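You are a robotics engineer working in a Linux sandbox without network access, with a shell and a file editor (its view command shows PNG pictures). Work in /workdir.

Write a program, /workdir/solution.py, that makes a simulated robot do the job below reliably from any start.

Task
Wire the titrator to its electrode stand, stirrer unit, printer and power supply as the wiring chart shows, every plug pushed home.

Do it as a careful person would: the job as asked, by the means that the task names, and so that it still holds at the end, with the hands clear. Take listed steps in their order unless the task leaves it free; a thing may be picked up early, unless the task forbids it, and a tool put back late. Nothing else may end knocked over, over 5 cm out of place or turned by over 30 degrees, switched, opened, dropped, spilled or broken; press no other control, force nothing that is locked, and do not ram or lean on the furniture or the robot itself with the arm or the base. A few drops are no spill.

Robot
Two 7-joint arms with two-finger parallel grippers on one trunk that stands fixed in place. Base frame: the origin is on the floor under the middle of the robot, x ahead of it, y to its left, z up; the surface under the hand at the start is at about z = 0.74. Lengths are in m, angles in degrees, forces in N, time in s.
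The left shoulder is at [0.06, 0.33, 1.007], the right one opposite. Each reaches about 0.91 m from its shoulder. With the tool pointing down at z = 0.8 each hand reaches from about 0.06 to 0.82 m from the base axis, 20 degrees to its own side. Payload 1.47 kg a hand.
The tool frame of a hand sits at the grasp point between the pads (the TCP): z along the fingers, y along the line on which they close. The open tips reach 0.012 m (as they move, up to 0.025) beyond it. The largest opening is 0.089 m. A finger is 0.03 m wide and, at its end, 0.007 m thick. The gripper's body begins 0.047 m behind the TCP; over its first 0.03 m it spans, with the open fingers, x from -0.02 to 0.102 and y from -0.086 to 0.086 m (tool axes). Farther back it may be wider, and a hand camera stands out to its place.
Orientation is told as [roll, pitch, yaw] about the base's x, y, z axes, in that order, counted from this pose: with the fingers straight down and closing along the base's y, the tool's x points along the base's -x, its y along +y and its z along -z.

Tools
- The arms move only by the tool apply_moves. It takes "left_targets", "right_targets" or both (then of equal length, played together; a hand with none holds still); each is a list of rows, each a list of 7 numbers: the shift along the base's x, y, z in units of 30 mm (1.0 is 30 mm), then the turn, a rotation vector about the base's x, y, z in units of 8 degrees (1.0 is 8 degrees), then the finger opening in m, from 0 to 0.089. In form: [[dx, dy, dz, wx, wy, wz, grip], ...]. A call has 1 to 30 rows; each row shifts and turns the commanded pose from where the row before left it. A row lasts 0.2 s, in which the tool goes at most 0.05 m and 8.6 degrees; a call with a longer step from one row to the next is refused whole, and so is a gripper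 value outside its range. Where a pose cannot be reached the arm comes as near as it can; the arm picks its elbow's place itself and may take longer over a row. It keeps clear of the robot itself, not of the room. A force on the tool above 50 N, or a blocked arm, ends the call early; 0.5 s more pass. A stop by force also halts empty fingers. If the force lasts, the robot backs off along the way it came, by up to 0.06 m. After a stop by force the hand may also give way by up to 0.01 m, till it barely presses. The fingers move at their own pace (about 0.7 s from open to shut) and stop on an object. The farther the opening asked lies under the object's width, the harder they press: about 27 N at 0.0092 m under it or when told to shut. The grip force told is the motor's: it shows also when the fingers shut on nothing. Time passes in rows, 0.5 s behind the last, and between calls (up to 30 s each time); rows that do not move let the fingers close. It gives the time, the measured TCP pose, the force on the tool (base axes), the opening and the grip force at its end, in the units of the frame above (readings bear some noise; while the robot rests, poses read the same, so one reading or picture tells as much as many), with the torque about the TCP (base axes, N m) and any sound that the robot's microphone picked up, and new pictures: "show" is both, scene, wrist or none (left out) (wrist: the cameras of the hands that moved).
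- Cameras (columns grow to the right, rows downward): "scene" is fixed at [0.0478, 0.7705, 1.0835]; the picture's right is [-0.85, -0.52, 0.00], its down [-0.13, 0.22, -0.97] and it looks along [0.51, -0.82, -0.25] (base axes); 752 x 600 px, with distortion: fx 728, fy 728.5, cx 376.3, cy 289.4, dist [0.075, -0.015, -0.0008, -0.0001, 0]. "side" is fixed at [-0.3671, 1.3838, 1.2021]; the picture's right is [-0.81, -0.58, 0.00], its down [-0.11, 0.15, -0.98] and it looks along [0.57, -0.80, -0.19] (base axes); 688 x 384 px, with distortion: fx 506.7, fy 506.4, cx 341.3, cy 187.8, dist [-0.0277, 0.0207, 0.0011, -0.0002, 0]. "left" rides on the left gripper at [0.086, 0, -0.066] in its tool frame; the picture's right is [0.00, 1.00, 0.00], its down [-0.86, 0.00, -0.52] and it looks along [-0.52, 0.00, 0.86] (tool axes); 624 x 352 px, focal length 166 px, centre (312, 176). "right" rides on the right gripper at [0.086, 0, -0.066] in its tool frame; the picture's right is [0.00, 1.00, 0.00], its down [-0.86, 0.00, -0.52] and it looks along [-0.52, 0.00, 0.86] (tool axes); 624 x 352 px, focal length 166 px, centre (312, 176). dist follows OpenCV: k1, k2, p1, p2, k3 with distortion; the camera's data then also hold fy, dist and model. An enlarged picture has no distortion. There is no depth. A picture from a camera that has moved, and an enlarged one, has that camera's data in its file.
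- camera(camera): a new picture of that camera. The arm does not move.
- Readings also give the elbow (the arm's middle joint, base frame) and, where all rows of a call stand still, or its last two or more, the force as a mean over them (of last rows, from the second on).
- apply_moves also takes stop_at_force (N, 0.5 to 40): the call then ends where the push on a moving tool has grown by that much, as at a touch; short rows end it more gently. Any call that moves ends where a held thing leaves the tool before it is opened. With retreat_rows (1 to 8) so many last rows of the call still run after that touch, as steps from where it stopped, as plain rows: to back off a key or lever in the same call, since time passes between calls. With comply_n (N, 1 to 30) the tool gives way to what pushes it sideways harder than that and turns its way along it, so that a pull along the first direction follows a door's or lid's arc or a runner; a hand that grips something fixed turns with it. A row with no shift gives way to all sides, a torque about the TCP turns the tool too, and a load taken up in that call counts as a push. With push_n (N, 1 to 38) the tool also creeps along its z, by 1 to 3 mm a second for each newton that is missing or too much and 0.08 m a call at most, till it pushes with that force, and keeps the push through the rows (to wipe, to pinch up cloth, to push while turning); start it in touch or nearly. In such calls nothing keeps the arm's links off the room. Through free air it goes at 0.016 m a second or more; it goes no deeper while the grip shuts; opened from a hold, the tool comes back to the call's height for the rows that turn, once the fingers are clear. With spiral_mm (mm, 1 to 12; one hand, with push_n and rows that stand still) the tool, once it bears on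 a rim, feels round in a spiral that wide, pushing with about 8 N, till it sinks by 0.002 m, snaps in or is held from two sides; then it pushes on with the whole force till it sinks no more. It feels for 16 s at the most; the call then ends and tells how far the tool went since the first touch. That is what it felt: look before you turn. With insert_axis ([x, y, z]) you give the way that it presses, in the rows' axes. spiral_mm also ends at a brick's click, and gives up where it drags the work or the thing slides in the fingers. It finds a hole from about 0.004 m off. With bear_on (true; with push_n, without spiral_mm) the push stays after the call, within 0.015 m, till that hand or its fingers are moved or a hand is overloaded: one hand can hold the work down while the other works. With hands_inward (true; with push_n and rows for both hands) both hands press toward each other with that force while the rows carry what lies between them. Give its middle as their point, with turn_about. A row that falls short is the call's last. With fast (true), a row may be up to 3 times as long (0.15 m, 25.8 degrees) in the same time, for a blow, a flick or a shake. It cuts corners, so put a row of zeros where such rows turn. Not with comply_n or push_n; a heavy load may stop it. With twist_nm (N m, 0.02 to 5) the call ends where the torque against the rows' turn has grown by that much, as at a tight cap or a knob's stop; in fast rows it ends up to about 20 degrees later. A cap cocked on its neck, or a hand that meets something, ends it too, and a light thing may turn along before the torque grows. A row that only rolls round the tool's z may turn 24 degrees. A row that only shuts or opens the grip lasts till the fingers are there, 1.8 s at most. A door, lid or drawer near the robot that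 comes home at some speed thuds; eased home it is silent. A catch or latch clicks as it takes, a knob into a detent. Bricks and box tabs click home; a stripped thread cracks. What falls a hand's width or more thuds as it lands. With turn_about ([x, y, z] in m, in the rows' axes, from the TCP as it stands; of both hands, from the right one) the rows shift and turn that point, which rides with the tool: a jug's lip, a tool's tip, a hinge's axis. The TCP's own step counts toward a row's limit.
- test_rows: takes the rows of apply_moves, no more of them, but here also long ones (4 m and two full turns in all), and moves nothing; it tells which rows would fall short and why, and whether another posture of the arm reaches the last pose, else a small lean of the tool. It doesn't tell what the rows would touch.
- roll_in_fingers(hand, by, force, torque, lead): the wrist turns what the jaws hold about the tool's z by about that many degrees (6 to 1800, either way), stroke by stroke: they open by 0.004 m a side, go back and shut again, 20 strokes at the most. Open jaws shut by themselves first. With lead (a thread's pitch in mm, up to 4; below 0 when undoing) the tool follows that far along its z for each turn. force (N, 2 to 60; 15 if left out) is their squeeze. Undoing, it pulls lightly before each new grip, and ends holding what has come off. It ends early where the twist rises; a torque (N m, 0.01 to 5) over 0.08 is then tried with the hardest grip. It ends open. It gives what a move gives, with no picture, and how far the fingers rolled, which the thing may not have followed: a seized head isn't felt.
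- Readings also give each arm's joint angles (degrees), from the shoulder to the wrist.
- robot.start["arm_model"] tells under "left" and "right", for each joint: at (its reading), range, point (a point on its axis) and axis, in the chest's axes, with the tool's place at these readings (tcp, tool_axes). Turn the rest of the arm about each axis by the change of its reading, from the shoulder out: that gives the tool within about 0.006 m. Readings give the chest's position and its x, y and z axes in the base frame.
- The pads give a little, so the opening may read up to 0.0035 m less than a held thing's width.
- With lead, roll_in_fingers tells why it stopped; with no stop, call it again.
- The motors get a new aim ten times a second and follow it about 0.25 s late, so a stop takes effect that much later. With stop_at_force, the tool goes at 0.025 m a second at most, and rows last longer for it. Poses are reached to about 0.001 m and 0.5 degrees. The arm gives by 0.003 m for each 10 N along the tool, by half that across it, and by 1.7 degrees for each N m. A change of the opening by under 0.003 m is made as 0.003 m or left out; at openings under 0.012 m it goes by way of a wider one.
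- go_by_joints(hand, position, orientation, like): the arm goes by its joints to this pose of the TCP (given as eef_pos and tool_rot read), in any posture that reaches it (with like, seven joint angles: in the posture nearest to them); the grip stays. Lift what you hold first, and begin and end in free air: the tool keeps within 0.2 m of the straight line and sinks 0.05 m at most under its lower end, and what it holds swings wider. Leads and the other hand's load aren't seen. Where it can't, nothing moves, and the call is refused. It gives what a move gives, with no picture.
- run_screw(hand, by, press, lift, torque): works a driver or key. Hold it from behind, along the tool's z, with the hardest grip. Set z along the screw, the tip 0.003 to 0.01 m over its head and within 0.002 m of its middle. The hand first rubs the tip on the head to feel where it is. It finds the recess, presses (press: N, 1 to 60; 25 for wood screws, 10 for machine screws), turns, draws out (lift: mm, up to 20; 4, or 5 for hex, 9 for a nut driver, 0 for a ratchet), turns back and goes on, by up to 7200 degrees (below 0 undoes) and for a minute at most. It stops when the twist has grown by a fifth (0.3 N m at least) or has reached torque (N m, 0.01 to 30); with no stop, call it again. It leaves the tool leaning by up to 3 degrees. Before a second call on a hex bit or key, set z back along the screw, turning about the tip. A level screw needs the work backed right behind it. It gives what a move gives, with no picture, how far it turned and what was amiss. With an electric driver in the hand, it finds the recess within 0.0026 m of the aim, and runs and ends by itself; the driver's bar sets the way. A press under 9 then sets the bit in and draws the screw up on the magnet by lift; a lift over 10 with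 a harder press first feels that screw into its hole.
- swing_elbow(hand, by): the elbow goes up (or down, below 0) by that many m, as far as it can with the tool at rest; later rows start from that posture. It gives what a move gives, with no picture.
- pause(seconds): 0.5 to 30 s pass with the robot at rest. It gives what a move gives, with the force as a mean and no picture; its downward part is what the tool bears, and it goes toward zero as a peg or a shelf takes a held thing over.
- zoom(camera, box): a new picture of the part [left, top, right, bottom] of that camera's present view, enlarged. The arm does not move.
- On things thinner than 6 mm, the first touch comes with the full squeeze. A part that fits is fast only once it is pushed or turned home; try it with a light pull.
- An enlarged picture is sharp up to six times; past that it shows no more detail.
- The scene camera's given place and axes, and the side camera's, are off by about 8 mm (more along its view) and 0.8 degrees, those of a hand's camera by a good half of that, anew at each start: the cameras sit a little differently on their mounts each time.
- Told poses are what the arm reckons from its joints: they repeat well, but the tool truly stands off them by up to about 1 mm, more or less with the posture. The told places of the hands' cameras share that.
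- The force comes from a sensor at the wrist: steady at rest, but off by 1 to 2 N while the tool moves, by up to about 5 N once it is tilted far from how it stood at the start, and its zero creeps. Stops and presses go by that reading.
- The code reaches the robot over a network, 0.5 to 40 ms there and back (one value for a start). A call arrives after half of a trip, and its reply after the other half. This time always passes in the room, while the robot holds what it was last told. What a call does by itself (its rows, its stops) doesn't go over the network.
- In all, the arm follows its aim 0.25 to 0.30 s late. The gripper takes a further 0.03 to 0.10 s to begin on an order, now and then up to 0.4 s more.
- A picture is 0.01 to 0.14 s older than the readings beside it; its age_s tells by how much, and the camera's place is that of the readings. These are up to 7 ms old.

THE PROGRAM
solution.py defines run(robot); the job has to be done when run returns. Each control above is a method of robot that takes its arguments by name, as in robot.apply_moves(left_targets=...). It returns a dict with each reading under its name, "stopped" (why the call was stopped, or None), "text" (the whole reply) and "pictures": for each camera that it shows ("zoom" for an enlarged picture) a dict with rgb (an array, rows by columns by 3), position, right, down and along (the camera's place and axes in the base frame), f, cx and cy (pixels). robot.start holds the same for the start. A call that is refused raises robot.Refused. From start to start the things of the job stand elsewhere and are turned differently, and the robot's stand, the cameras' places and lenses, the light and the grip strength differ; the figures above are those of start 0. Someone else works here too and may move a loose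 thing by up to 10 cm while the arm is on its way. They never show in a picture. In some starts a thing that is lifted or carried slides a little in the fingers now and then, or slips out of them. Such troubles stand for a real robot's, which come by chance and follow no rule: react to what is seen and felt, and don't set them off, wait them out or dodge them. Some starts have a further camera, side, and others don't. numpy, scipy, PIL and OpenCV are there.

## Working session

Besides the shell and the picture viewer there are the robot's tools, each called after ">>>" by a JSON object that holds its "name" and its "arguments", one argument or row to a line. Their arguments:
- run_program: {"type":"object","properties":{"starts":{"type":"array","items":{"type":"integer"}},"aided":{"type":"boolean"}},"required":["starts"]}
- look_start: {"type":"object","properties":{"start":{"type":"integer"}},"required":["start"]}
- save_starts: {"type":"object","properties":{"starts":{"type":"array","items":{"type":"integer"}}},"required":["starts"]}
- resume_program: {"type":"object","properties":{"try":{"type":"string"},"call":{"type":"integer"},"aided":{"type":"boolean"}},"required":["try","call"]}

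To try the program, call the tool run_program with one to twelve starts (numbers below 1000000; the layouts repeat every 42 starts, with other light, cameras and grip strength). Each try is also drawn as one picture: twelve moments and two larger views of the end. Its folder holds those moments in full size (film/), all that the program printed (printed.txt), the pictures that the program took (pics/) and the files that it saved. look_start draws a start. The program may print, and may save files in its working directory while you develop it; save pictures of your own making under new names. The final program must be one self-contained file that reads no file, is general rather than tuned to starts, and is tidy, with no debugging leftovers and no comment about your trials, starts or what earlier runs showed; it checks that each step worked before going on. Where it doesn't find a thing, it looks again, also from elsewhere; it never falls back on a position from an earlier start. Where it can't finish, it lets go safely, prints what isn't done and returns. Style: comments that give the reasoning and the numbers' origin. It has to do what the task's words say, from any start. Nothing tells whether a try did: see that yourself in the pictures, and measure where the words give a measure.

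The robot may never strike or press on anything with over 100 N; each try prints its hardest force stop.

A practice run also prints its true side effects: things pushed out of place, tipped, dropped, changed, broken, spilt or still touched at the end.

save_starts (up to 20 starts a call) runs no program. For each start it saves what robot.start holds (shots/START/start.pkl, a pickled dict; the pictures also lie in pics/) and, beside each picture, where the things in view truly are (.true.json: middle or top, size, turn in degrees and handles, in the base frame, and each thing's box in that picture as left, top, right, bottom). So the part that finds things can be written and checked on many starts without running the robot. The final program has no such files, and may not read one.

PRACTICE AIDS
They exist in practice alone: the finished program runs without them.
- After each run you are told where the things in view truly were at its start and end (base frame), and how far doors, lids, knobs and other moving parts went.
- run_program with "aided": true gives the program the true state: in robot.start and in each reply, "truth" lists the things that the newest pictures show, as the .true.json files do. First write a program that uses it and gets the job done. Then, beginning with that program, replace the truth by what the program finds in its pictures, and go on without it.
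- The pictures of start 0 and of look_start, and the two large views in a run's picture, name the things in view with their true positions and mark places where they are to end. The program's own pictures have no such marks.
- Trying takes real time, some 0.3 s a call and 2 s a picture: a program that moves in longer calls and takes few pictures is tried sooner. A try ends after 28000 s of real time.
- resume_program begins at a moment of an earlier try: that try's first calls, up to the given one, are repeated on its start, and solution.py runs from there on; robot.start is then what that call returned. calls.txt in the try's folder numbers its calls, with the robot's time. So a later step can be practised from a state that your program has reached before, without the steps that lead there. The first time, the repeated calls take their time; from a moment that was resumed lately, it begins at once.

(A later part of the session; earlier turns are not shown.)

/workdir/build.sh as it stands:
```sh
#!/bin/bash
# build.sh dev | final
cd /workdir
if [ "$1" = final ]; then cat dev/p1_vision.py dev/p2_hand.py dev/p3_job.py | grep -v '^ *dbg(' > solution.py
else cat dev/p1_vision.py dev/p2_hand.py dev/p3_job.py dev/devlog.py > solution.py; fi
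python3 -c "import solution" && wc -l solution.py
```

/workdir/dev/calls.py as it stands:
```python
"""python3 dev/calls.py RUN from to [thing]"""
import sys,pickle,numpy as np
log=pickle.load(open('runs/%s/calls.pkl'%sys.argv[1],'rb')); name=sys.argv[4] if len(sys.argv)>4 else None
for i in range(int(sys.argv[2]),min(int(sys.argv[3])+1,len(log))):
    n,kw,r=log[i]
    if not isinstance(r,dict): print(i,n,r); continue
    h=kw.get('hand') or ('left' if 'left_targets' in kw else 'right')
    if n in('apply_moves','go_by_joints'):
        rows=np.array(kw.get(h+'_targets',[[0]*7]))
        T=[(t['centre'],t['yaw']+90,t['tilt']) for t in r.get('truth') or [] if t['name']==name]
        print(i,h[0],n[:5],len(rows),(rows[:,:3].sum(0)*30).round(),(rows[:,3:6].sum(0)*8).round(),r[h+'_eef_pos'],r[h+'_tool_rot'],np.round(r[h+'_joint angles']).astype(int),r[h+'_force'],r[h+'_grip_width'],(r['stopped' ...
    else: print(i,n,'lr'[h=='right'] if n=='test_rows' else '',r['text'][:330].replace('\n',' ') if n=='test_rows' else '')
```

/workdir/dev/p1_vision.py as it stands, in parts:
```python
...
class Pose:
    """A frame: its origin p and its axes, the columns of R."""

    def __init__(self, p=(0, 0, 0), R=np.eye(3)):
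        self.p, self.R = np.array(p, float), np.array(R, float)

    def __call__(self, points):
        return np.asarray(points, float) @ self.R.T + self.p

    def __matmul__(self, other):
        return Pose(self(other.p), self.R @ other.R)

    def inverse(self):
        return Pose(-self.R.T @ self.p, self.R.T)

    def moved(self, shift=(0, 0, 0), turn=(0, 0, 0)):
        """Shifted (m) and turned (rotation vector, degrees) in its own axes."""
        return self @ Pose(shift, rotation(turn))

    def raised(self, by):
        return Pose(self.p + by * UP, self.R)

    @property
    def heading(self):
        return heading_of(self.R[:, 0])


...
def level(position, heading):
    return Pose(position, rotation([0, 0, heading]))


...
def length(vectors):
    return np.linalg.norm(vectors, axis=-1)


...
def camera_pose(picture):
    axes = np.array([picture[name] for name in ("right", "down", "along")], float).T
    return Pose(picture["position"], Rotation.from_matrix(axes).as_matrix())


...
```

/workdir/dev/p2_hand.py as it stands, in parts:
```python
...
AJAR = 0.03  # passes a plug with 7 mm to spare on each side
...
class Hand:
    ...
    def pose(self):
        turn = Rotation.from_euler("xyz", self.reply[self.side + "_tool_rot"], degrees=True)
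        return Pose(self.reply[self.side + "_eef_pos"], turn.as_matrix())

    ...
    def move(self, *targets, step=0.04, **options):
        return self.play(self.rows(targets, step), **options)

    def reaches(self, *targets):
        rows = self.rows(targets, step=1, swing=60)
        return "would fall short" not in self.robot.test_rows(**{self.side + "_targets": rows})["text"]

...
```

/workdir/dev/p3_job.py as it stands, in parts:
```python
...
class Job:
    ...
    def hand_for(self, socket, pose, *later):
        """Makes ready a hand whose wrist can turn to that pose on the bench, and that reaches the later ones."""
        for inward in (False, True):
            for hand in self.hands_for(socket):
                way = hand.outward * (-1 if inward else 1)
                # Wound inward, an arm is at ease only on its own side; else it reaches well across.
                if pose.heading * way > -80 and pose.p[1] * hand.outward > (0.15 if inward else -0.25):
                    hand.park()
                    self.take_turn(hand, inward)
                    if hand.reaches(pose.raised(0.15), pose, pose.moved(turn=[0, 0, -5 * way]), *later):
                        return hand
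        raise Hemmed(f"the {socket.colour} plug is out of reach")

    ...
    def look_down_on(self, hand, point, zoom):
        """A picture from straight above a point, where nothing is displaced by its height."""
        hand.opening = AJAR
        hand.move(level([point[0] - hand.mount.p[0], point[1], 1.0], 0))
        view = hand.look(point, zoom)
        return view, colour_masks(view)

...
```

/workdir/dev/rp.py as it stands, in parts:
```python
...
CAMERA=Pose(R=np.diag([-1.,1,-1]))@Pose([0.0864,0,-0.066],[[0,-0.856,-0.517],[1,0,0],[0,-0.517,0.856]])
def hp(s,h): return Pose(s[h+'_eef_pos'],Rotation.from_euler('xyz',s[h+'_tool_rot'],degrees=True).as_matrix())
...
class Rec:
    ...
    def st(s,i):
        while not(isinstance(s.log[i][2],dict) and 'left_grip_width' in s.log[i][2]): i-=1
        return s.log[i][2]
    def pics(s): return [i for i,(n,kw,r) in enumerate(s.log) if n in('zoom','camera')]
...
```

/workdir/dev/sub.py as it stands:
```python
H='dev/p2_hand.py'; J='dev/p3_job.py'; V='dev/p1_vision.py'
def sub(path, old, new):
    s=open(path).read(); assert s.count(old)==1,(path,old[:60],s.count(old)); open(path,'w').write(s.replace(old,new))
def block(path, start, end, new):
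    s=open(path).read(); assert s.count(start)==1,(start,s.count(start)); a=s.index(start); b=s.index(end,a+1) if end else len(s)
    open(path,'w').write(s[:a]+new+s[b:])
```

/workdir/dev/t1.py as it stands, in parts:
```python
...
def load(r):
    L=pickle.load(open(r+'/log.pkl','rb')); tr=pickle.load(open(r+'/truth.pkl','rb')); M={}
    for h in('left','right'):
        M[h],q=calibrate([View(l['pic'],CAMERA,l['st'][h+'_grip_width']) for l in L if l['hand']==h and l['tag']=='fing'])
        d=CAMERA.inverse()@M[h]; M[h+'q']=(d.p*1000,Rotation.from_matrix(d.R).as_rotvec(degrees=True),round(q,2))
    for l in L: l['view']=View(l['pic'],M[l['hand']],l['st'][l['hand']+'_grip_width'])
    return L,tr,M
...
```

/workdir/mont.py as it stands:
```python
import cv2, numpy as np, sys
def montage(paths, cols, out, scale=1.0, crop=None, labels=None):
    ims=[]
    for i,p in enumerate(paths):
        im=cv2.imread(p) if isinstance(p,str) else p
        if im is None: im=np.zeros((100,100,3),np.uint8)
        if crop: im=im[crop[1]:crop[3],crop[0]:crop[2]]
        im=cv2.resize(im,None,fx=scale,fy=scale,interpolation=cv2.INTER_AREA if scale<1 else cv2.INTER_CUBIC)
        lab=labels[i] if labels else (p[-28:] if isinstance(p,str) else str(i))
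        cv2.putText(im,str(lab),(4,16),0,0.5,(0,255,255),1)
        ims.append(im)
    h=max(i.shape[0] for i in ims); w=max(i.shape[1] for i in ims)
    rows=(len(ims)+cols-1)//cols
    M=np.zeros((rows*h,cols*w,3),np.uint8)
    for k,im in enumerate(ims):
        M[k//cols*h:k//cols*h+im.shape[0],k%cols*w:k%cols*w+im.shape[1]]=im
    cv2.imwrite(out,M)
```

```bash
cd /workdir && cat > dev/t57.py <<'E'
import sys; sys.path.insert(0,'dev')
from rp import *
import os
for run in sorted(sum((glob.glob('runs/%s_start*'%r) for r in sys.argv[1:]),[])):
    if not os.path.exists(run+'/calls.pkl'): continue
    log=pickle.load(open(run+'/calls.pkl','rb'))
    R=Rec.__new__(Rec); R.log=log
    for h in ('left','right'):
        d=[];ii=[]
        for i in R.pics():
            if log[i][1]['camera']!=h: continue
            e=hp(R.st(i),h).inverse()@camera_pose(log[i][2]['pictures']['zoom'])@CAMERA.inverse()
            d.append([*e.p*1e3,*Rotation.from_matrix(e.R).as_rotvec(degrees=True)]); ii.append(i)
        d=np.array(d); d-=np.median(d,0)
        for i,x in zip(ii,d):
            if length(x[:3])>.9: print(run,h,i,x)
E
python3 dev/t57.py 032 029 026; python3 dev/calls.py 032_start215 105 115 | cut -c1-260
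```

```text
runs/026_start84 left 11 [ 0.15 -0.1  -1.07 -0.06  0.17 -0.02]
runs/026_start89 left 127 [-0.64  0.77  0.01  0.06  0.01 -0.02]
runs/026_start92 right 247 [-0.47 -4.92 -3.41 -1.07  0.13  0.13]
runs/026_start97 left 11 [ 0.9  -0.31 -0.26  0.02  0.13 -0.03]
runs/029_start101 left 297 [ 0.08 -0.7  -0.63 -0.02  0.06 -0.13]
runs/029_start101 left 319 [ 0.88 -0.21  0.12  0.03 -0.04  0.02]
runs/029_start101 left 392 [0.14 0.88 0.11 0.06 0.05 0.09]
runs/029_start101 right 21 [-0.69  0.39 -0.48  0.23  0.07 -0.14]
runs/029_start101 right 402 [-0.57  0.7   0.08  0.09 -0.   -0.04]
runs/029_start123 left 487 [ 0.97  0.38 -0.09  0.02 -0.12  0.07]
runs/029_start88 left 298 [-0.56  0.7   0.19  0.02  0.05  0.01]
runs/032_start103 left 325 [-0.49  1.   -0.22  0.02 -0.04  0.04]
105 l go_by 1 [0 0 0] [0 0 0] [0.3307, 0.4995, 1.0801] [0.1, -0.2, 45.0] [  30  -46  -40  125  -28   93 -137] [0.5, -0.2, 0.0] 0.03 
106 test_rows l every row is in reach
107 l apply 15 [ 270. -508.  -80.] [ -0.   0. -45.] [0.6013, -0.0084, 1.0011] [0.0, 0.2, -0.1] [  48   38  -29   61   17   85 -156] [1.2, -0.3, 0.7] 0.03 
108 zoom  
109 l apply 10 [-88.  10. -84.] [ -0.  -0. -75.] [0.5166, 0.0015, 0.9212] [-0.1, -0.9, -72.5] [ -17   89  113   94  -88  112 -175] [0.1, -0.7, 0.5] 0.03 
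110 l apply 6 [  -3.   -0. -104.] [ 1.  0. -3.] [0.5149, 0.0021, 0.9003] [-0.1, 0.2, -72.6] [ -18   90  110   95  -88  110 -175] [0.5, -0.3, 0.3] 0.03 
111 zoom  
112 l apply 3 [ -6.  -5. -83.] [-0. -0. -2.] [0.5137, 0.0021, 0.8798] [-0.1, 0.1, -73.1] [ -19   90  108   96  -88  108 -175] [0.4, -0.3, 0.1] 0.03 
113 l apply 25 [  -5.   -5. -113.] [-0. -0. -2.] [0.5124, 0.0023, 0.8341] [-0.2, 0.3, -73.5] [ -22   89  100   99  -87  100 -176] [0.6, -0.3, 0.2] 0.03 
114 l apply 5 [ 0.  0. 50.] [0. 0. 0.] [0.5123, 0.0023, 0.8843] [-0.3, 0.3, -73.1] [ -19   90  108   96  -88  108 -175] [0.6, -0.1, -0.1] 0.03 
115 l apply 1 [ 0.  0. 36.] [0. 0. 0.] [0.5125, 0.0031, 0.9198] [-0.3, 0.2, -73.1] [ -15   94  117   94  -92  118 -175] [0.5, -0.2, 0.2] 0.03 
```

```bash
cd /workdir && PYTHONPATH=dev python3 - <<'E'
from sub import *
sub(H,'''    @property
    def berth(self):''','''    def overlooking(self, point):
        """The pose that has the camera straight above a point, where nothing is displaced by its height."""
        return level([point[0] - self.mount.p[0], point[1], 1.0], 0)

    @property
    def berth(self):''')
sub(J,'''        """A picture from straight above a point, where nothing is displaced by its height."""
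        hand.opening = AJAR
        hand.move(level([point[0] - hand.mount.p[0], point[1], 1.0], 0))
''','''        """A picture from straight above a point, and its colour masks."""
        hand.opening = AJAR
        hand.move(hand.overlooking(point))
''')
sub(J,'''                    if hand.reaches(pose.raised(0.15), pose, pose.moved(turn=[0, 0, -5 * way]), *later):
''','''                    # The whole way is tried, as it decides where the elbow ends up; and 5 degrees to spare.
                    if hand.reaches(hand.overlooking(pose.p), pose.raised(0.15), pose,
                                    pose.moved(turn=[0, 0, -5 * way]), *later):
''')
E
./build.sh dev
```

```text
1793 solution.py
```

>>> {"name": "run_program", "arguments": {
  "starts": [215,221,222,223,224,225,226,227,228,229,230,231],
  "aided": true
}}

```text
start 215: the program ran to its end; ended at 753 s after 389 calls; force stops 0; side effects: none; picture: runs/033_start215/film.png
truly, at the start (base frame, m): red lead middle [0.391, -0.013, 0.742]; red plug middle [0.494, 0.032, 0.746], turned -81.0 degrees; red plug middle [0.503, -0.023, 0.746], turned -81.0 degrees; yellow lead middle [0.3, 0.222, 0.729]; yellow plug middle [0.406, 0.251, 0.746], turned -90.0 degrees; yellow plug middle [0.406, 0.195, 0.746], turned -90.0 degrees; blue lead middle [0.333, -0.326, 0.737]; blue plug middle [0.441, -0.257, 0.747], turned -63.0 degrees; blue plug middle [0.434, -0.333, 0.747], turned -80.0 degrees; black lead middle [0.43, -0.278, 0.742]; black plug middle [0.505, -0.194, 0.746], turned -54.0 degrees; black plug middle [0.533, -0.241, 0.746], turned -56.0 degrees; stirrer unit middle [0.682, 0.153, 0.779], turned -89.0 degrees; printer middle [0.688, -0.255, 0.787], turned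 -90.0 degrees; titrator middle [0.664, -0.054, 0.821], turned -88.0 degrees; electrode stand middle [0.684, 0.274, 0.85], turned -89.0 degrees
truly, at the end (base frame, m): red lead middle [0.482, 0.164, 0.756]; red plug middle [0.6, 0.272, 0.785], turned -88.0 degrees; red plug middle [0.578, 0.037, 0.785], turned -88.0 degrees; yellow lead middle [0.481, 0.053, 0.759]; yellow plug middle [0.599, 0.151, 0.785], turned -88.0 degrees; yellow plug middle [0.58, -0.039, 0.785], turned -88.0 degrees; blue lead middle [0.485, -0.203, 0.757]; blue plug middle [0.581, -0.115, 0.785], turned -87.0 degrees; blue plug middle [0.603, -0.255, 0.785], turned -90.0 degrees; black lead middle [0.486, -0.25, 0.757]; black plug middle [0.583, -0.153, 0.785], turned -87.0 degrees; black plug middle [0.601, -0.37, 0.785], turned -92.0 degrees

start 221: the program ran to its end; ended at 801 s after 414 calls; force stops 0; side effects: none; picture: runs/033_start221/film.png
truly, at the start (base frame, m): red lead middle [0.395, -0.05, 0.743]; red plug middle [0.484, 0.017, 0.746], turned -67.0 degrees; red plug middle [0.506, -0.034, 0.746], turned -67.0 degrees; yellow lead middle [0.434, 0.163, 0.742]; yellow plug middle [0.526, 0.226, 0.746], turned -70.0 degrees; yellow plug middle [0.545, 0.173, 0.746], turned -70.0 degrees; blue lead middle [0.386, -0.362, 0.742]; blue plug middle [0.453, -0.274, 0.746], turned -52.0 degrees; blue plug middle [0.487, -0.319, 0.746], turned -52.0 degrees; black lead middle [0.361, -0.114, 0.742]; black plug middle [0.468, -0.09, 0.747], turned -94.0 degrees; black plug middle [0.468, -0.143, 0.746], turned -90.0 degrees; printer middle [0.669, -0.251, 0.787], turned -88.0 degrees; power supply middle [0.674, -0.381, 0.779], turned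 -96.0 degrees; titrator middle [0.67, -0.055, 0.821], turned -92.0 degrees; stirrer unit middle [0.674, 0.16, 0.779], turned -90.0 degrees
truly, at the end (base frame, m): red lead middle [0.477, 0.158, 0.757]; red plug middle [0.579, 0.279, 0.785], turned -79.0 degrees; red plug middle [0.59, 0.043, 0.785], turned -92.0 degrees; yellow lead middle [0.479, 0.062, 0.758]; yellow plug middle [0.59, 0.159, 0.785], turned -90.0 degrees; yellow plug middle [0.587, -0.034, 0.785], turned -92.0 degrees; blue lead middle [0.478, -0.188, 0.756]; blue plug middle [0.583, -0.109, 0.785], turned -91.0 degrees; blue plug middle [0.584, -0.255, 0.785], turned -87.0 degrees; black lead middle [0.477, -0.247, 0.758]; black plug middle [0.582, -0.147, 0.785], turned -92.0 degrees; black plug middle [0.589, -0.371, 0.785], turned -97.0 degrees

start 222: the program ran to its end; ended at 656 s after 334 calls; force stops 0; side effects: none; picture: runs/033_start222/film.png
truly, at the start (base frame, m): red lead middle [0.453, 0.07, 0.743]; red plug middle [0.554, 0.119, 0.746], turned -80.0 degrees; red plug middle [0.564, 0.064, 0.746], turned -81.0 degrees; yellow lead middle [0.462, 0.357, 0.742]; yellow plug middle [0.572, 0.335, 0.746], turned -116.0 degrees; yellow plug middle [0.547, 0.285, 0.746], turned -116.0 degrees; blue lead middle [0.444, -0.374, 0.742]; blue plug middle [0.54, -0.32, 0.746], turned -75.0 degrees; blue plug middle [0.554, -0.374, 0.746], turned -75.0 degrees; black lead middle [0.444, -0.008, 0.743]; black plug middle [0.558, -0.001, 0.747], turned -100.0 degrees; black plug middle [0.54, -0.057, 0.746], turned -101.0 degrees; stirrer unit middle [0.728, 0.194, 0.779], turned -87.0 degrees; electrode stand middle [0.707, 0.324, 0.85], turned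 -89.0 degrees; titrator middle [0.726, -0.01, 0.821], turned -94.0 degrees
truly, at the end (base frame, m): red lead middle [0.5, 0.117, 0.75]; red plug middle [0.568, 0.196, 0.746], turned -66.0 degrees; red plug middle [0.649, 0.09, 0.785], turned -94.0 degrees; yellow lead middle [0.52, 0.126, 0.752]; yellow plug middle [0.577, 0.317, 0.746], turned -17.0 degrees; yellow plug middle [0.644, 0.014, 0.785], turned -94.0 degrees; blue lead middle [0.537, -0.137, 0.757]; blue plug middle [0.637, -0.061, 0.785], turned -94.0 degrees; blue plug middle [0.651, -0.212, 0.785], turned -92.0 degrees; black lead middle [0.533, -0.193, 0.758]; black plug middle [0.634, -0.099, 0.785], turned -93.0 degrees; black plug middle [0.643, -0.321, 0.785], turned -116.0 degrees
Stopped: it found no way there; nothing moved
Not done: the red lead is not plugged into the electrode stand.
Not done: the yellow lead is not plugged into the stirrer unit.

start 223: the program ran to its end; ended at 698 s after 370 calls; force stops 0; side effects: none; picture: runs/033_start223/film.png
truly, at the start (base frame, m): red lead middle [0.419, -0.014, 0.742]; red plug middle [0.507, -0.034, 0.746], turned -77.0 degrees; red plug middle [0.519, -0.088, 0.746], turned -77.0 degrees; yellow lead middle [0.384, 0.248, 0.742]; yellow plug middle [0.48, 0.305, 0.746], turned -74.0 degrees; yellow plug middle [0.495, 0.251, 0.746], turned -74.0 degrees; blue lead middle [0.251, -0.282, 0.73]; blue plug middle [0.359, -0.277, 0.746], turned -102.0 degrees; blue plug middle [0.347, -0.332, 0.747], turned -102.0 degrees; black lead middle [0.334, -0.178, 0.742]; black plug middle [0.406, -0.095, 0.746], turned -56.0 degrees; black plug middle [0.437, -0.141, 0.746], turned -56.0 degrees; printer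 middle [0.619, -0.244, 0.787], turned -88.0 degrees; power supply middle [0.591, -0.375, 0.779], turned -88.0 degrees; titrator middle [0.638, -0.05, 0.821], turned -90.0 degrees; stirrer unit middle [0.635, 0.154, 0.779], turned -93.0 degrees
truly, at the end (base frame, m): red lead middle [0.437, 0.162, 0.759]; red plug middle [0.544, 0.278, 0.785], turned -91.0 degrees; red plug middle [0.555, 0.045, 0.785], turned -90.0 degrees; yellow lead middle [0.442, 0.088, 0.76]; yellow plug middle [0.551, 0.159, 0.785], turned -94.0 degrees; yellow plug middle [0.555, -0.031, 0.785], turned -90.0 degrees; blue lead middle [0.436, -0.174, 0.757]; blue plug middle [0.553, -0.107, 0.785], turned -90.0 degrees; blue plug middle [0.533, -0.247, 0.785], turned -89.0 degrees; black lead middle [0.425, -0.257, 0.758]; black plug middle [0.553, -0.145, 0.785], turned -89.0 degrees; black plug middle [0.506, -0.378, 0.785], turned -89.0 degrees; power supply middle [0.591, -0.375, 0.779], turned -88.0 degrees

start 224: the program ran to its end; ended at 809 s after 418 calls; force stops 0; side effects: none; picture: runs/033_start224/film.png
truly, at the start (base frame, m): red lead middle [0.475, 0.037, 0.742]; red plug middle [0.587, 0.032, 0.746], turned -107.0 degrees; red plug middle [0.571, -0.021, 0.746], turned -107.0 degrees; yellow lead middle [0.473, 0.298, 0.742]; yellow plug middle [0.582, 0.273, 0.746], turned -117.0 degrees; yellow plug middle [0.556, 0.224, 0.746], turned -118.0 degrees; blue lead middle [0.44, -0.204, 0.742]; blue plug middle [0.55, -0.202, 0.746], turned -103.0 degrees; blue plug middle [0.537, -0.256, 0.746], turned -103.0 degrees; black lead middle [0.483, -0.154, 0.744]; black plug middle [0.588, -0.084, 0.746], turned -66.0 degrees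; black plug middle [0.611, -0.135, 0.746], turned -66.0 degrees; printer middle [0.738, -0.205, 0.787], turned -90.0 degrees; power supply middle [0.713, -0.324, 0.779], turned -86.0 degrees; titrator middle [0.738, 0.0, 0.821], turned -90.0 degrees
truly, at the end (base frame, m): red lead middle [0.547, 0.219, 0.757]; red plug middle [0.655, 0.33, 0.785], turned -90.0 degrees; red plug middle [0.655, 0.095, 0.785], turned -90.0 degrees; yellow lead middle [0.533, 0.107, 0.757]; yellow plug middle [0.632, 0.202, 0.785], turned -92.0 degrees; yellow plug middle [0.655, 0.019, 0.785], turned -90.0 degrees; blue lead middle [0.544, -0.123, 0.757]; blue plug middle [0.653, -0.057, 0.785], turned -90.0 degrees; blue plug middle [0.652, -0.204, 0.785], turned -90.0 degrees; black lead middle [0.527, -0.196, 0.77]; black plug middle [0.653, -0.095, 0.785], turned -89.0 degrees; black plug middle [0.628, -0.33, 0.785], turned 94.0 degrees

start 225: the program ran to its end; ended at 753 s after 393 calls; force stops 0; side effects: none; picture: runs/033_start225/film.png
truly, at the start (base frame, m): red lead middle [0.319, 0.077, 0.742]; red plug middle [0.431, 0.09, 0.746], turned -98.0 degrees; red plug middle [0.423, 0.035, 0.746], turned -98.0 degrees; yellow lead middle [0.339, 0.337, 0.742]; yellow plug middle [0.441, 0.291, 0.746], turned -129.0 degrees; yellow plug middle [0.406, 0.247, 0.746], turned -129.0 degrees; blue lead middle [0.256, -0.361, 0.731]; blue plug middle [0.337, -0.287, 0.747], turned -63.0 degrees; blue plug middle [0.362, -0.337, 0.746], turned -63.0 degrees; black lead middle [0.391, -0.112, 0.742]; black plug middle [0.498, -0.087, 0.746], turned -91.0 degrees; black plug middle [0.497, -0.143, 0.746], turned -91.0 degrees; printer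 middle [0.618, -0.25, 0.787], turned -89.0 degrees; power supply middle [0.596, -0.372, 0.779], turned -88.0 degrees; stirrer unit middle [0.638, 0.155, 0.779], turned -90.0 degrees; titrator middle [0.624, -0.043, 0.821], turned -89.0 degrees
truly, at the end (base frame, m): red lead middle [0.435, 0.162, 0.757]; red plug middle [0.548, 0.271, 0.785], turned -90.0 degrees; red plug middle [0.54, 0.051, 0.785], turned -89.0 degrees; yellow lead middle [0.439, 0.064, 0.757]; yellow plug middle [0.554, 0.155, 0.785], turned -90.0 degrees; yellow plug middle [0.54, -0.025, 0.785], turned -90.0 degrees; blue lead middle [0.429, -0.173, 0.757]; blue plug middle [0.539, -0.101, 0.785], turned -89.0 degrees; blue plug middle [0.532, -0.251, 0.785], turned -89.0 degrees; black lead middle [0.42, -0.257, 0.758]; black plug middle [0.539, -0.139, 0.786], turned -89.0 degrees; black plug middle [0.511, -0.375, 0.785], turned -89.0 degrees; power supply middle [0.596, -0.372, 0.779], turned -88.0 degrees

start 226: the program ran to its end; ended at 766 s after 414 calls; force stops 0; side effects: none; picture: runs/033_start226/film.png
truly, at the start (base frame, m): red lead middle [0.308, 0.088, 0.743]; red plug middle [0.411, 0.127, 0.746], turned -86.0 degrees; red plug middle [0.421, 0.081, 0.747], turned -82.0 degrees; yellow lead middle [0.295, 0.32, 0.742]; yellow plug middle [0.393, 0.373, 0.746], turned -76.0 degrees; yellow plug middle [0.406, 0.319, 0.746], turned -76.0 degrees; blue lead middle [0.327, -0.155, 0.742]; blue plug middle [0.428, -0.111, 0.746], turned -81.0 degrees; blue plug middle [0.437, -0.166, 0.746], turned -81.0 degrees; black lead middle [0.316, -0.007, 0.745]; black plug middle [0.421, 0.027, 0.746], turned -84.0 degrees; black plug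 middle [0.425, -0.026, 0.746], turned -87.0 degrees; printer middle [0.586, -0.092, 0.787], turned -89.0 degrees; power supply middle [0.56, -0.226, 0.779], turned -86.0 degrees; titrator middle [0.583, 0.103, 0.821], turned -88.0 degrees; electrode stand middle [0.56, 0.43, 0.85], turned -92.0 degrees
truly, at the end (base frame, m): red lead middle [0.381, 0.317, 0.756]; red plug middle [0.478, 0.434, 0.785], turned -92.0 degrees; red plug middle [0.497, 0.196, 0.785], turned -88.0 degrees; yellow lead middle [0.392, 0.214, 0.758]; yellow plug middle [0.504, 0.305, 0.785], turned -90.0 degrees; yellow plug middle [0.499, 0.12, 0.785], turned -88.0 degrees; blue lead middle [0.393, -0.021, 0.758]; blue plug middle [0.5, 0.044, 0.785], turned -88.0 degrees; blue plug middle [0.501, -0.094, 0.785], turned -88.0 degrees; black lead middle [0.385, -0.118, 0.757]; black plug middle [0.501, 0.006, 0.785], turned -88.0 degrees; black plug middle [0.475, -0.232, 0.785], turned -86.0 degrees; electrode stand middle [0.561, 0.43, 0.85], turned -92.0 degrees; stirrer unit middle [0.588, 0.305, 0.779], turned -90.0 degrees

start 227: the program ran to its end; ended at 666 s after 368 calls; force stops 0; side effects: none; picture: runs/033_start227/film.png
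truly, at the start (base frame, m): red lead middle [0.38, 0.186, 0.742]; red plug middle [0.478, 0.24, 0.746], turned -75.0 degrees; red plug middle [0.492, 0.186, 0.746], turned -75.0 degrees; yellow lead middle [0.286, 0.323, 0.739]; yellow plug middle [0.391, 0.36, 0.746], turned -85.0 degrees; yellow plug middle [0.396, 0.304, 0.746], turned -85.0 degrees; blue lead middle [0.33, -0.271, 0.742]; blue plug middle [0.438, -0.255, 0.746], turned -96.0 degrees; blue plug middle [0.432, -0.311, 0.746], turned -96.0 degrees; black lead middle [0.358, -0.069, 0.742]; black plug middle [0.453, -0.013, 0.746], turned -74.0 degrees; black plug middle [0.468, -0.066, 0.746], turned -74.0 degrees; printer middle [0.607, -0.145, 0.787], turned -95.0 degrees; titrator middle [0.624, 0.057, 0.821], turned -91.0 degrees; power supply middle [0.638, -0.28, 0.779], turned -90.0 degrees; stirrer unit middle [0.63, 0.258, 0.779], turned -90.0 degrees
truly, at the end (base frame, m): red lead middle [0.429, 0.274, 0.758]; red plug middle [0.531, 0.386, 0.785], turned -92.0 degrees; red plug middle [0.543, 0.154, 0.785], turned -91.0 degrees; yellow lead middle [0.436, 0.169, 0.757]; yellow plug middle [0.547, 0.258, 0.785], turned -89.0 degrees; yellow plug middle [0.541, 0.078, 0.785], turned -91.0 degrees; blue lead middle [0.423, -0.059, 0.757]; blue plug middle [0.538, 0.002, 0.785], turned -91.0 degrees; blue plug middle [0.523, -0.137, 0.785], turned -95.0 degrees; black lead middle [0.441, -0.154, 0.757]; black plug middle [0.537, -0.036, 0.785], turned -90.0 degrees; black plug middle [0.553, -0.28, 0.785], turned -91.0 degrees; electrode stand middle [0.615, 0.382, 0.85], turned -93.0 degrees

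start 228: the program ran to its end; ended at 634 s after 342 calls; force stops 0; side effects: none; picture: runs/033_start228/film.png
truly, at the start (base frame, m): red lead middle [0.348, 0.011, 0.742]; red plug middle [0.417, 0.095, 0.746], turned -53.0 degrees; red plug middle [0.449, 0.059, 0.746], turned -55.0 degrees; yellow lead middle [0.333, 0.328, 0.742]; yellow plug middle [0.415, 0.404, 0.746], turned -62.0 degrees; yellow plug middle [0.441, 0.354, 0.746], turned -62.0 degrees; blue lead middle [0.315, -0.314, 0.742]; blue plug middle [0.399, -0.243, 0.746], turned -65.0 degrees; blue plug middle [0.423, -0.294, 0.746], turned -65.0 degrees; black lead middle [0.363, -0.162, 0.742]; black plug middle [0.443, -0.096, 0.746], turned -63.0 degrees; black plug middle [0.476, -0.138, 0.746], turned -67.0 degrees; printer middle [0.628, -0.152, 0.787], turned -92.0 degrees; stirrer unit middle [0.6, 0.253, 0.779], turned -89.0 degrees; titrator middle [0.607, 0.051, 0.821], turned -85.0 degrees; electrode stand middle [0.611, 0.373, 0.85], turned -92.0 degrees
truly, at the end (base frame, m): red lead middle [0.414, 0.261, 0.76]; red plug middle [0.528, 0.376, 0.785], turned -92.0 degrees; red plug middle [0.516, 0.139, 0.785], turned -85.0 degrees; yellow lead middle [0.409, 0.157, 0.757]; yellow plug middle [0.516, 0.252, 0.785], turned -90.0 degrees; yellow plug middle [0.522, 0.063, 0.785], turned -85.0 degrees; blue lead middle [0.426, -0.078, 0.757]; blue plug middle [0.527, -0.013, 0.785], turned -85.0 degrees; blue plug middle [0.542, -0.149, 0.785], turned -92.0 degrees; black lead middle [0.436, -0.173, 0.759]; black plug middle [0.53, -0.051, 0.785], turned -84.0 degrees; black plug middle [0.553, -0.28, 0.785], turned -90.0 degrees; electrode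 stand middle [0.611, 0.373, 0.85], turned -92.0 degrees

start 229: the program ran to its end; ended at 694 s after 369 calls; force stops 0; side effects: none; picture: runs/033_start229/film.png
truly, at the start (base frame, m): red lead middle [0.368, 0.133, 0.742]; red plug middle [0.475, 0.167, 0.746], turned -87.0 degrees; red plug middle [0.478, 0.111, 0.746], turned -87.0 degrees; yellow lead middle [0.292, 0.409, 0.74]; yellow plug middle [0.398, 0.444, 0.746], turned -87.0 degrees; yellow plug middle [0.401, 0.388, 0.746], turned -87.0 degrees; blue lead middle [0.408, -0.225, 0.742]; blue plug middle [0.493, -0.155, 0.746], turned -65.0 degrees; blue plug middle [0.517, -0.206, 0.746], turned -65.0 degrees; black lead middle [0.363, -0.057, 0.742]; black plug middle [0.465, -0.015, 0.746], turned -82.0 degrees; black plug middle [0.472, -0.071, 0.746], turned -82.0 degrees; printer middle [0.612, -0.096, 0.787], turned -85.0 degrees; power supply middle [0.632, -0.235, 0.779], turned -91.0 degrees; titrator middle [0.614, 0.104, 0.821], turned -89.0 degrees; electrode stand middle [0.605, 0.44, 0.85], turned -84.0 degrees
truly, at the end (base frame, m): red lead middle [0.419, 0.306, 0.757]; red plug middle [0.523, 0.432, 0.785], turned -84.0 degrees; red plug middle [0.53, 0.197, 0.785], turned -89.0 degrees; yellow lead middle [0.432, 0.216, 0.758]; yellow plug middle [0.555, 0.305, 0.785], turned -90.0 degrees; yellow plug middle [0.53, 0.121, 0.785], turned -89.0 degrees; blue lead middle [0.421, -0.027, 0.756]; blue plug middle [0.53, 0.045, 0.785], turned -89.0 degrees; blue plug middle [0.528, -0.103, 0.785], turned -85.0 degrees; black lead middle [0.435, -0.117, 0.76]; black plug middle [0.531, 0.007, 0.785], turned -88.0 degrees; black plug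 middle [0.546, -0.233, 0.785], turned -92.0 degrees; electrode stand middle [0.606, 0.44, 0.85], turned -84.0 degrees

start 230: the program ran to its end; ended at 1119 s after 580 calls; force stops 0; side effects: none; picture: runs/033_start230/film.png
truly, at the start (base frame, m): red lead middle [0.481, 0.097, 0.744]; red plug middle [0.592, 0.124, 0.747], turned -90.0 degrees; red plug middle [0.59, 0.068, 0.746], turned -90.0 degrees; yellow lead middle [0.496, 0.224, 0.743]; yellow plug middle [0.598, 0.267, 0.746], turned -81.0 degrees; yellow plug middle [0.607, 0.212, 0.746], turned -81.0 degrees; blue lead middle [0.372, -0.327, 0.736]; blue plug middle [0.48, -0.314, 0.746], turned -98.0 degrees; blue plug middle [0.472, -0.37, 0.746], turned -98.0 degrees; black lead middle [0.439, -0.022, 0.743]; black plug middle [0.55, -0.034, 0.746], turned -111.0 degrees; black plug middle [0.529, -0.086, 0.746], turned -111.0 degrees; stirrer unit middle [0.724, 0.14, 0.779], turned -86.0 degrees; electrode stand middle [0.732, 0.284, 0.85], turned -85.0 degrees; printer middle [0.709, -0.252, 0.787], turned -86.0 degrees; titrator middle [0.726, -0.054, 0.821], turned -90.0 degrees
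truly, at the end (base frame, m): red lead middle [0.54, 0.138, 0.756]; red plug middle [0.65, 0.277, 0.785], turned -84.0 degrees; red plug middle [0.642, 0.04, 0.785], turned -90.0 degrees; yellow lead middle [0.531, 0.041, 0.757]; yellow plug middle [0.641, 0.135, 0.785], turned -86.0 degrees; yellow plug middle [0.642, -0.036, 0.785], turned -90.0 degrees; blue lead middle [0.523, -0.19, 0.757]; blue plug middle [0.641, -0.112, 0.785], turned -90.0 degrees; blue plug middle [0.623, -0.258, 0.785], turned -84.0 degrees; black lead middle [0.52, -0.256, 0.757]; black plug middle [0.641, -0.15, 0.785], turned -89.0 degrees; black plug middle [0.616, -0.372, 0.785], turned -90.0 degrees

start 231: the program ran to its end; ended at 648 s after 349 calls; force stops 0; side effects: none; picture: runs/033_start231/film.png
truly, at the start (base frame, m): red lead middle [0.367, -0.009, 0.742]; red plug middle [0.466, 0.034, 0.746], turned -82.0 degrees; red plug middle [0.485, -0.021, 0.746], turned -85.0 degrees; yellow lead middle [0.445, 0.144, 0.742]; yellow plug middle [0.552, 0.134, 0.746], turned -109.0 degrees; yellow plug middle [0.538, 0.082, 0.746], turned -113.0 degrees; blue lead middle [0.353, -0.425, 0.741]; blue plug middle [0.44, -0.357, 0.746], turned -66.0 degrees; blue plug middle [0.462, -0.409, 0.746], turned -66.0 degrees; black lead middle [0.39, -0.219, 0.742]; black plug middle [0.494, -0.182, 0.746], turned -85.0 degrees; black plug middle [0.498, -0.238, 0.746], turned -85.0 degrees; titrator middle [0.656, -0.099, 0.821], turned -91.0 degrees; stirrer unit middle [0.688, 0.105, 0.779], turned -90.0 degrees; electrode stand middle [0.655, 0.228, 0.85], turned -88.0 degrees; printer middle [0.676, -0.304, 0.787], turned -95.0 degrees
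truly, at the end (base frame, m): red lead middle [0.467, 0.117, 0.756]; red plug middle [0.572, 0.225, 0.785], turned -88.0 degrees; red plug middle [0.575, -0.002, 0.785], turned -91.0 degrees; yellow lead middle [0.479, 0.016, 0.759]; yellow plug middle [0.605, 0.105, 0.785], turned -90.0 degrees; yellow plug middle [0.573, -0.078, 0.785], turned -91.0 degrees; blue lead middle [0.473, -0.216, 0.757]; blue plug middle [0.57, -0.154, 0.785], turned -91.0 degrees; blue plug middle [0.591, -0.297, 0.785], turned -94.0 degrees; black lead middle [0.471, -0.307, 0.758]; black plug middle [0.569, -0.192, 0.785], turned -90.0 degrees; black plug middle [0.583, -0.429, 0.785], turned -95.0 degrees
```

```bash
cd /workdir && python3 dev/ev.py 033; grep -v "plugs \|    push" runs/033_start222/dbg.txt | tail -32 | cut -c1-220; python3 dev/calls.py 033_start222 312 340 | cut -c1-260
```

```text
033_start215 connects 11 calls 390 real 1878 home 1 2 2 3 3 1 2 2 | 
    entries 270:-24,0,23(0/125) 306:24,0,30(0/59)
    [113] TROUBLE the fingers met something beside the red plug
    [130] TROUBLE the fingers met something beside the red plug
    [149] TROUBLE the red plug lies badly
033_start221 connects 11 calls 415 real 1921 home 1 2 2 2 2 2 1 1 | 
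    entries 96:0,-32,30(0/168) 122:24,0,30(0/108) 145:-12,0,30(0/27) 220:24,0,30(0/77)
033_start222 connects 10 calls 335 real 1622 home 2 2 1 1 1 2 | Stopped: it found no way there; nothing moved / Not done: the red lead is not plugged into the electrode stand. / Not done: the yellow lead is not plugged into the stirrer unit.
033_start223 connects 10 calls 371 real 1803 home 2 2 3 2 1 2 3 1 | 
    entries 106:36,0,30(0/185) 204:0,32,30(0/225) 242:-24,0,23(2/157) 321:24,0,30(0/245)
    [182] TROUBLE the black plug is not where it was seen
    [194] TROUBLE the black plug is not where it was seen
033_start224 connects 11 calls 419 real 1987 home 2 3 3 2 2 2 2 2 | 
    entries 130:24,0,30(0/125) 267:-12,0,30(5/43)
    [120] TROUBLE the red plug is out of reach
    [221] TROUBLE the black plug is out of reach
    [363] TROUBLE there is no room beside the yellow plug
033_start225 connects 10 calls 394 real 1866 home 2 2 2 2 2 3 1 0 | 
    entries 307:0,0,23(0/30)
    [122] TROUBLE there is no room beside the black plug
    [259] TROUBLE there is no room beside the red plug
033_start226 connects 11 calls 415 real 1916 home 2 2 2 2 2 2 1 2 | 
    entries 147:0,0,23(10/71) 220:-12,0,30(0/74) 258:12,0,23(7/149)
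033_start227 connects 9 calls 369 real 1766 home 1 2 1 1 1 1 3 1 | 
    entries 145:36,0,30(0/132) 323:12,0,30(0/69)
    [313] TROUBLE there is no room beside the red plug
033_start228 connects 8 calls 343 real 1714 home 2 2 2 1 2 2 1 1 | 
    entries 254:0,32,30(0/70) 293:-24,0,30(0/262)
033_start229 connects 9 calls 370 real 1790 home 2 2 3 2 2 1 2 3 | 
    entries 69:12,0,30(3/241) 320:-12,0,30(0/95)
    [273] TROUBLE there is no room beside the blue plug
033_start230 connects 17 calls 581 real 2283 home 1 3 2 1 3 2 2 2 | 
    entries 195:12,0,30(3/60)
    [271] TROUBLE the black plug is not where it was seen
    [334] TROUBLE there is no room beside the yellow plug
    [360] TROUBLE there is no room beside the yellow plug
    [386] TROUBLE there is no room beside the yellow plug
    [412] TROUBLE there is no room beside the yellow plug
    [496] TROUBLE the black plug lies badly
    [517] TROUBLE the black plug is out of reach
033_start231 connects 8 calls 350 real 1690 home 2 1 1 1 1 2 3 2 | 
    entries 299:0,32,30(0/210)
[280] push [7.68 0.29 -0.82] [-2.37 0.83 -0.7] 
[281] push [9.31 0.04 -0.91] [-7.24 1.69 1.1] 
[282] push [10.35 -0.03 -1.15] [-11.35 1.7 2.2] 
[283] push [10.78 0.01 -1.18] [-13.06 1.78 2.1] 
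[284] push [14.66 -0.22 -0.96] [-7.79 -0.45 -0.5] SNAP
[285] eased [14.69 -0.11 -0.99] [2.72 -0.21 -3.8]
[285] pushed True 7.79 slid 0.19
[292] plan 0.73 yel>tit red>ele yel>sti
[292] CONNECT yel>tit [549.8 285.0 746.5|0.0 0.0 -30.0] failures 0 wound 0 goal None
[295] left wound False [30. -46. -40. 125. -27. 93. -137.] 
[298] above 0.84 [0.7 1.6 0.0|0.0 0.0 4.3] 1.00
[298] entry [0. 0. 30.] 0 direct 0 solid 0
[301] hover [-1.6 -2.6 0.0|0.0 0.0 -0.0] 1.00
[303] down [0.1 0.0 -0.8|0.3 0.2 0.2] False
[304] light 15.90 2.50
[305] width 15.90 [11.1 -0.0 -19.7|0.0 0.0 0.0]
[308] hold 15.90 [10.1 0.1 -19.6|-0.0 -0.1 0.1] 1.00
[310] face titrator 0.84 fit [0.2 -0.9 2.9|0.0 -0.1 0.1] 1.00
[313] hold 15.90 [10.1 0.1 -19.6|-0.1 -0.3 0.1] 1.00
[313] lineup face [-0.3 -2.2 -3.1|0.0 0.0 0.0] 0.79
[317] touch [2.02 -0.37 0.07] [-0.21 0.19 0.2]
[318] push [4. -0.09 -0.62] [-4.48 2.39 0.2] 
[319] push [5.45 -0.03 -0.66] [-6.19 2.58 0.6] 
[320] push [7.91 0.07 -0.54] [-6.19 2.48 0.3] 
[321] push [9.02 0.23 -0.77] [-10.07 2.11 1.] 
[322] push [9.73 0.08 -0.85] [-12.99 2.3 0.8] 
[323] push [14.26 0.23 -0.58] [-8.42 1.42 -0.7] SNAP
[324] eased [14.27 0.13 -0.58] [-1.65 2.09 -1.4]
[324] pushed True 8.42 slid 0.77
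[331] plan 0.91 red>ele yel>sti
[331] CONNECT red>ele [571.3 195.5 746.5|0.0 0.0 20.0] failures 0 wound 0 goal None
calls 335 real 1622
312 l apply 3 [ 11.  -1. -23.] [-0. -0. -0.] [0.6065, 0.0191, 0.8044] [0.0, 0.2, -4.2] [  -8   57   56   82  -49   67 -129] [-0.5, 0.3, -0.4] 0.0159 
313 zoom  
314 l apply 3 [10. -3.  1.] [0. 0. 0.] [0.6164, 0.0173, 0.8053] [0.0, 0.2, -4.2] [  -7   58   55   79  -49   68 -130] [-0.3, 0.3, -0.4] 0.0159 
315 l apply 1 [ 0. -1.  0.] [0. 0. 0.] [0.6167, 0.0164, 0.8049] [0.5, 0.3, -3.6] [  -6   59   55   78  -49   69 -129] [-0.2, 0.4, -0.3] 0.0159 
316 l apply 1 [-0.  0.  0.] [-0.  0. -0.] [0.6168, 0.0161, 0.8063] [-0.1, 0.6, -4.2] [  -6   59   56   78  -49   69 -130] [-0.3, 0.3, -0.5] 0.0159 
317 l apply 17 [15. -1.  0.] [0. 0. 0.] [0.6226, 0.0157, 0.8056] [-0.1, 0.6, -4.1] [  -5   60   55   76  -49   69 -131] [-0.5, 0.5, -0.3] 0.0159 stopped in row 8 (left hand): the force on the tool changed by as much
318 l apply 6 [ 4. -0.  0.] [ 0. -0.  0.] [0.6247, 0.0158, 0.8051] [0.0, 0.9, -4.1] [  -5   60   55   75  -49   70 -132] [-4.6, 3.0, -0.3] 0.0159 
319 l apply 5 [2. 0. 0.] [ 0. -0.  0.] [0.626, 0.0157, 0.8048] [0.2, 0.5, -4.1] [  -5   60   55   75  -49   70 -131] [-6.3, 3.3, 0.1] 0.0159 
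320 l apply 5 [2. 0. 0.] [-0. -0.  0.] [0.6284, 0.0157, 0.8048] [0.0, 0.3, -4.1] [  -5   60   54   75  -49   69 -132] [-6.3, 3.2, -0.2] 0.0159 
321 l apply 7 [4. 0. 0.] [0. 0. 0.] [0.6296, 0.0159, 0.8047] [0.0, 0.5, -4.3] [  -4   60   54   74  -49   70 -132] [-10.2, 3.1, 0.5] 0.0159 
322 l apply 5 [2. 0. 0.] [ 0. -0.  0.] [0.6304, 0.0157, 0.8048] [0.0, 0.8, -4.3] [  -4   61   54   73  -49   70 -132] [-13.1, 3.5, 0.3] 0.0159 
323 l apply 5 [2. 0. 0.] [ 0. -0.  0.] [0.6347, 0.0152, 0.8047] [0.1, 0.2, -3.8] [  -4   61   54   73  -49   70 -132] [-8.6, 2.3, -1.2] 0.0159 
324 l apply 7 [-4. -2. -2.] [ 0.  1. -0.] [0.6347, 0.0151, 0.8047] [0.1, 0.2, -3.8] [  -4   61   54   73  -49   70 -132] [-1.8, 2.5, -1.9] 0.0159 
325 l apply 1 [0. 0. 0.] [0. 0. 0.] [0.6349, 0.0145, 0.805] [0.1, 0.2, -3.7] [  -4   61   54   73  -49   70 -132] [-0.3, 0.1, -0.2] 0.0227 
326 l apply 5 [ 0.  0. 50.] [0. 0. 0.] [0.6346, 0.0143, 0.8558] [0.1, 0.2, -3.8] [  -3   57   56   70  -46   75 -133] [-0.2, 0.2, -0.4] 0.0227 
327 l apply 2 [ 0.  0. 64.] [0. 0. 0.] [0.6346, 0.0149, 0.9196] [0.1, 0.2, -3.8] [  -2   53   57   65  -43   82 -136] [-0.1, 0.5, 0.2] 0.0227 
328 l apply 6 [-109.  181.   80.] [-0. -0.  4.] [0.5263, 0.1935, 1.0004] [0.1, -0.1, -0.3] [ -63   25   92  108  -26   74 -144] [-0.4, 0.3, -0.3] 0.03 
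329 zoom  
330 r apply 10 [195. 294. -80.] [-0.  0. 45.] [0.5265, -0.2041, 0.9998] [0.0, 0.0, 0.1] [ -21    2   37  110   -1   69 -164] [0.0, -0.2, -0.2] 0.03 
331 zoom  
332 l apply 10 [-196.  306.   80.] [-0.  0. 45.] [0.3293, 0.5012, 1.0798] [-0.5, 0.0, 45.3] [-134   58  135  124  -38  102 -125] [-0.4, 0.3, -0.1] 0.03 
333 r apply 10 [-196. -296.   80.] [  0.   0. -45.] [0.3287, -0.501, 1.0807] [0.3, -0.1, -45.3] [ -42  -32    7  127    4   84 -171] [0.2, -0.5, -0.3] 0.03 
334 go_by_joints ('refused', 'it found no way there; nothing moved')
```

View /workdir/runs/033_start222/film.png

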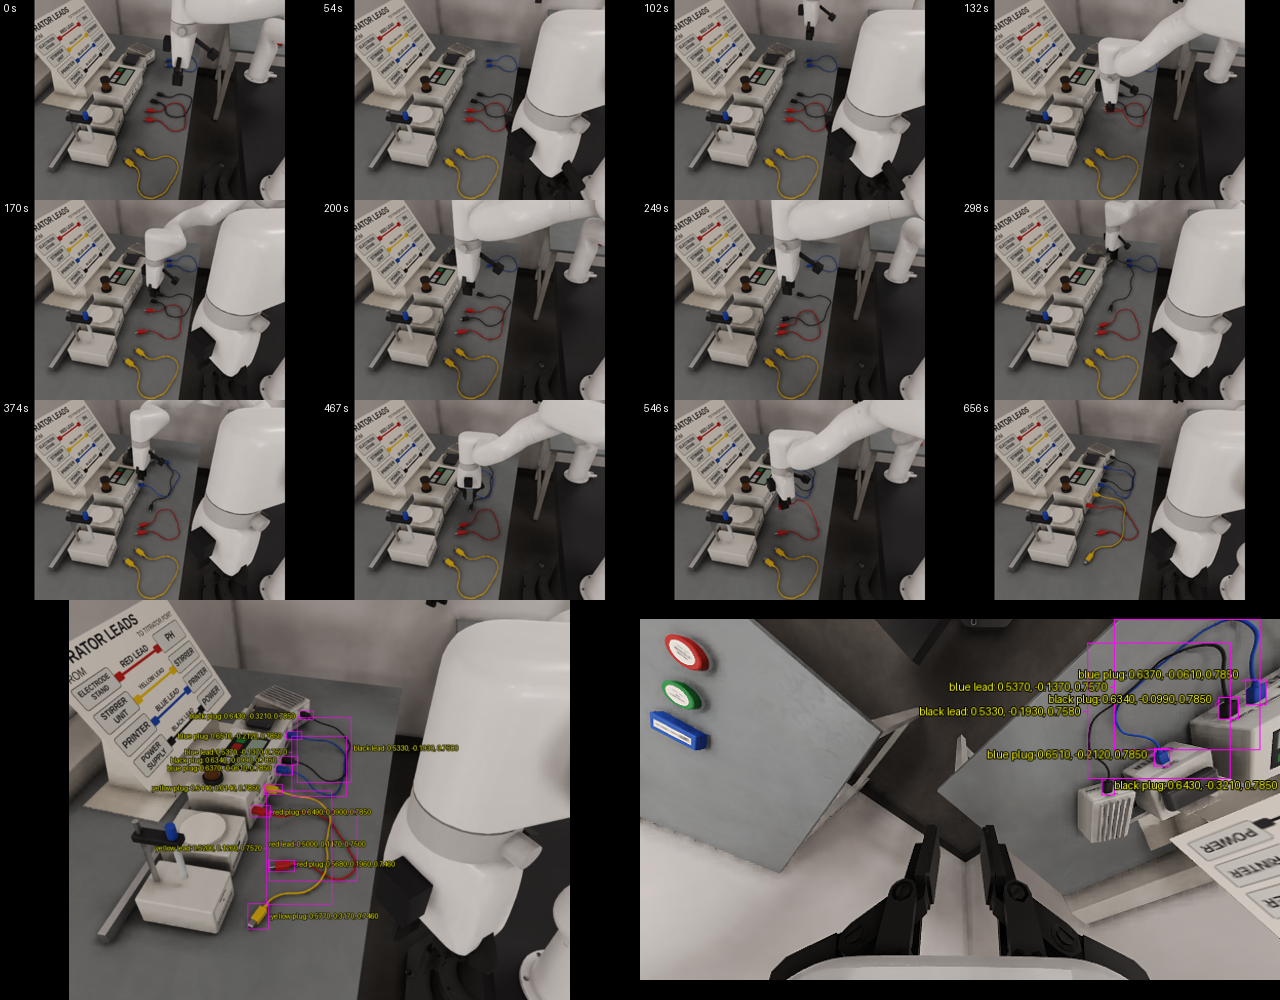

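```bash
cd /workdir && grep -v "plugs " runs/033_start222/dbg.txt | awk '/CONNECT bla>pow/{p=1} p{print} /pushed/{if(p)exit}' | cut -c1-200; grep "survey" runs/033_start222/dbg.txt | cut -c1-400; grep -h "pushed" runs/03[23]_start*/dbg.txt runs/029_start*/dbg.txt runs/026_start*/dbg.txt | awk '{print $NF}' | sort -g | tail -15 | tr '\n' ' '
```

```text
[103] CONNECT bla>pow [545.3 -56.9 746.5|0.0 0.0 -10.0] failures 0 wound 0 goal None
[105] right wound False [30. -46. -40. 125. -28. 93. -137.] 
[108] above 0.72 [-0.0 0.9 0.0|0.0 0.0 -4.1] 0.92
[108] entry [0. 0. 30.] 0 direct 0 solid 0
[111] hover [-0.9 -0.9 0.0|0.0 0.0 0.4] 0.95
[113] down [-0.6 -1.2 -0.3|-0.5 0.1 0.0] False
[114] light 15.90 2.00
[115] width 15.90 [11.6 0.0 -20.2|0.0 0.0 0.0]
[118] hold 15.90 [10.4 -0.0 -19.8|0.1 -1.6 -0.0] 0.98
[120] face power supply 0.84 fit [-1.3 -0.1 1.5|0.0 0.1 -1.3] 1.00
[123] hold 15.90 [10.4 -0.0 -19.8|0.1 -1.6 -0.0] 1.00
[123] lineup face [-1.1 -0.9 -2.2|0.0 0.0 0.0] 1.00
[126] touch [0.55 -0.25 0.32] [-0.33 -0.93 0.2]
[127] push [2.63 -0.16 0.15] [-4.49 -0.57 2.3] 
[128] push [3.5 -0.04 0.2] [-7.92 -1.97 3.8] 
[129] push [4.39 -0.03 0.28] [-8.21 -1.11 2.2] 
[130] push [5.59 -0.09 0.35] [-13.01 -1.72 2.9] 
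[131] push [9.57 -0.12 0.18] [-7.8 -0.81 0.] SNAP
[132] eased [9.56 0.01 0.24] [0.98 -2.3 -0.2]
[132] pushed True 7.80 slid -0.94
[21] survey tit 0.87 [660.6 -6.4 786.0|0.0 0.0 -3.0] sti 0.86 [662.9 191.8 786.0|0.0 0.0 3.0] pri 0.84 [670.8 -212.2 786.0|0.0 0.0 -3.0] pow 0.81 [659.7 -328.3 786.0|0.0 0.0 -24.0] ele 0.74 [641.0 323.1 786.0|0.0 0.0 0.0]
1.71 1.71 1.79 1.84 1.92 1.92 1.99 2.05 2.07 2.09 2.19 2.45 3.11 3.24 16.50 
```

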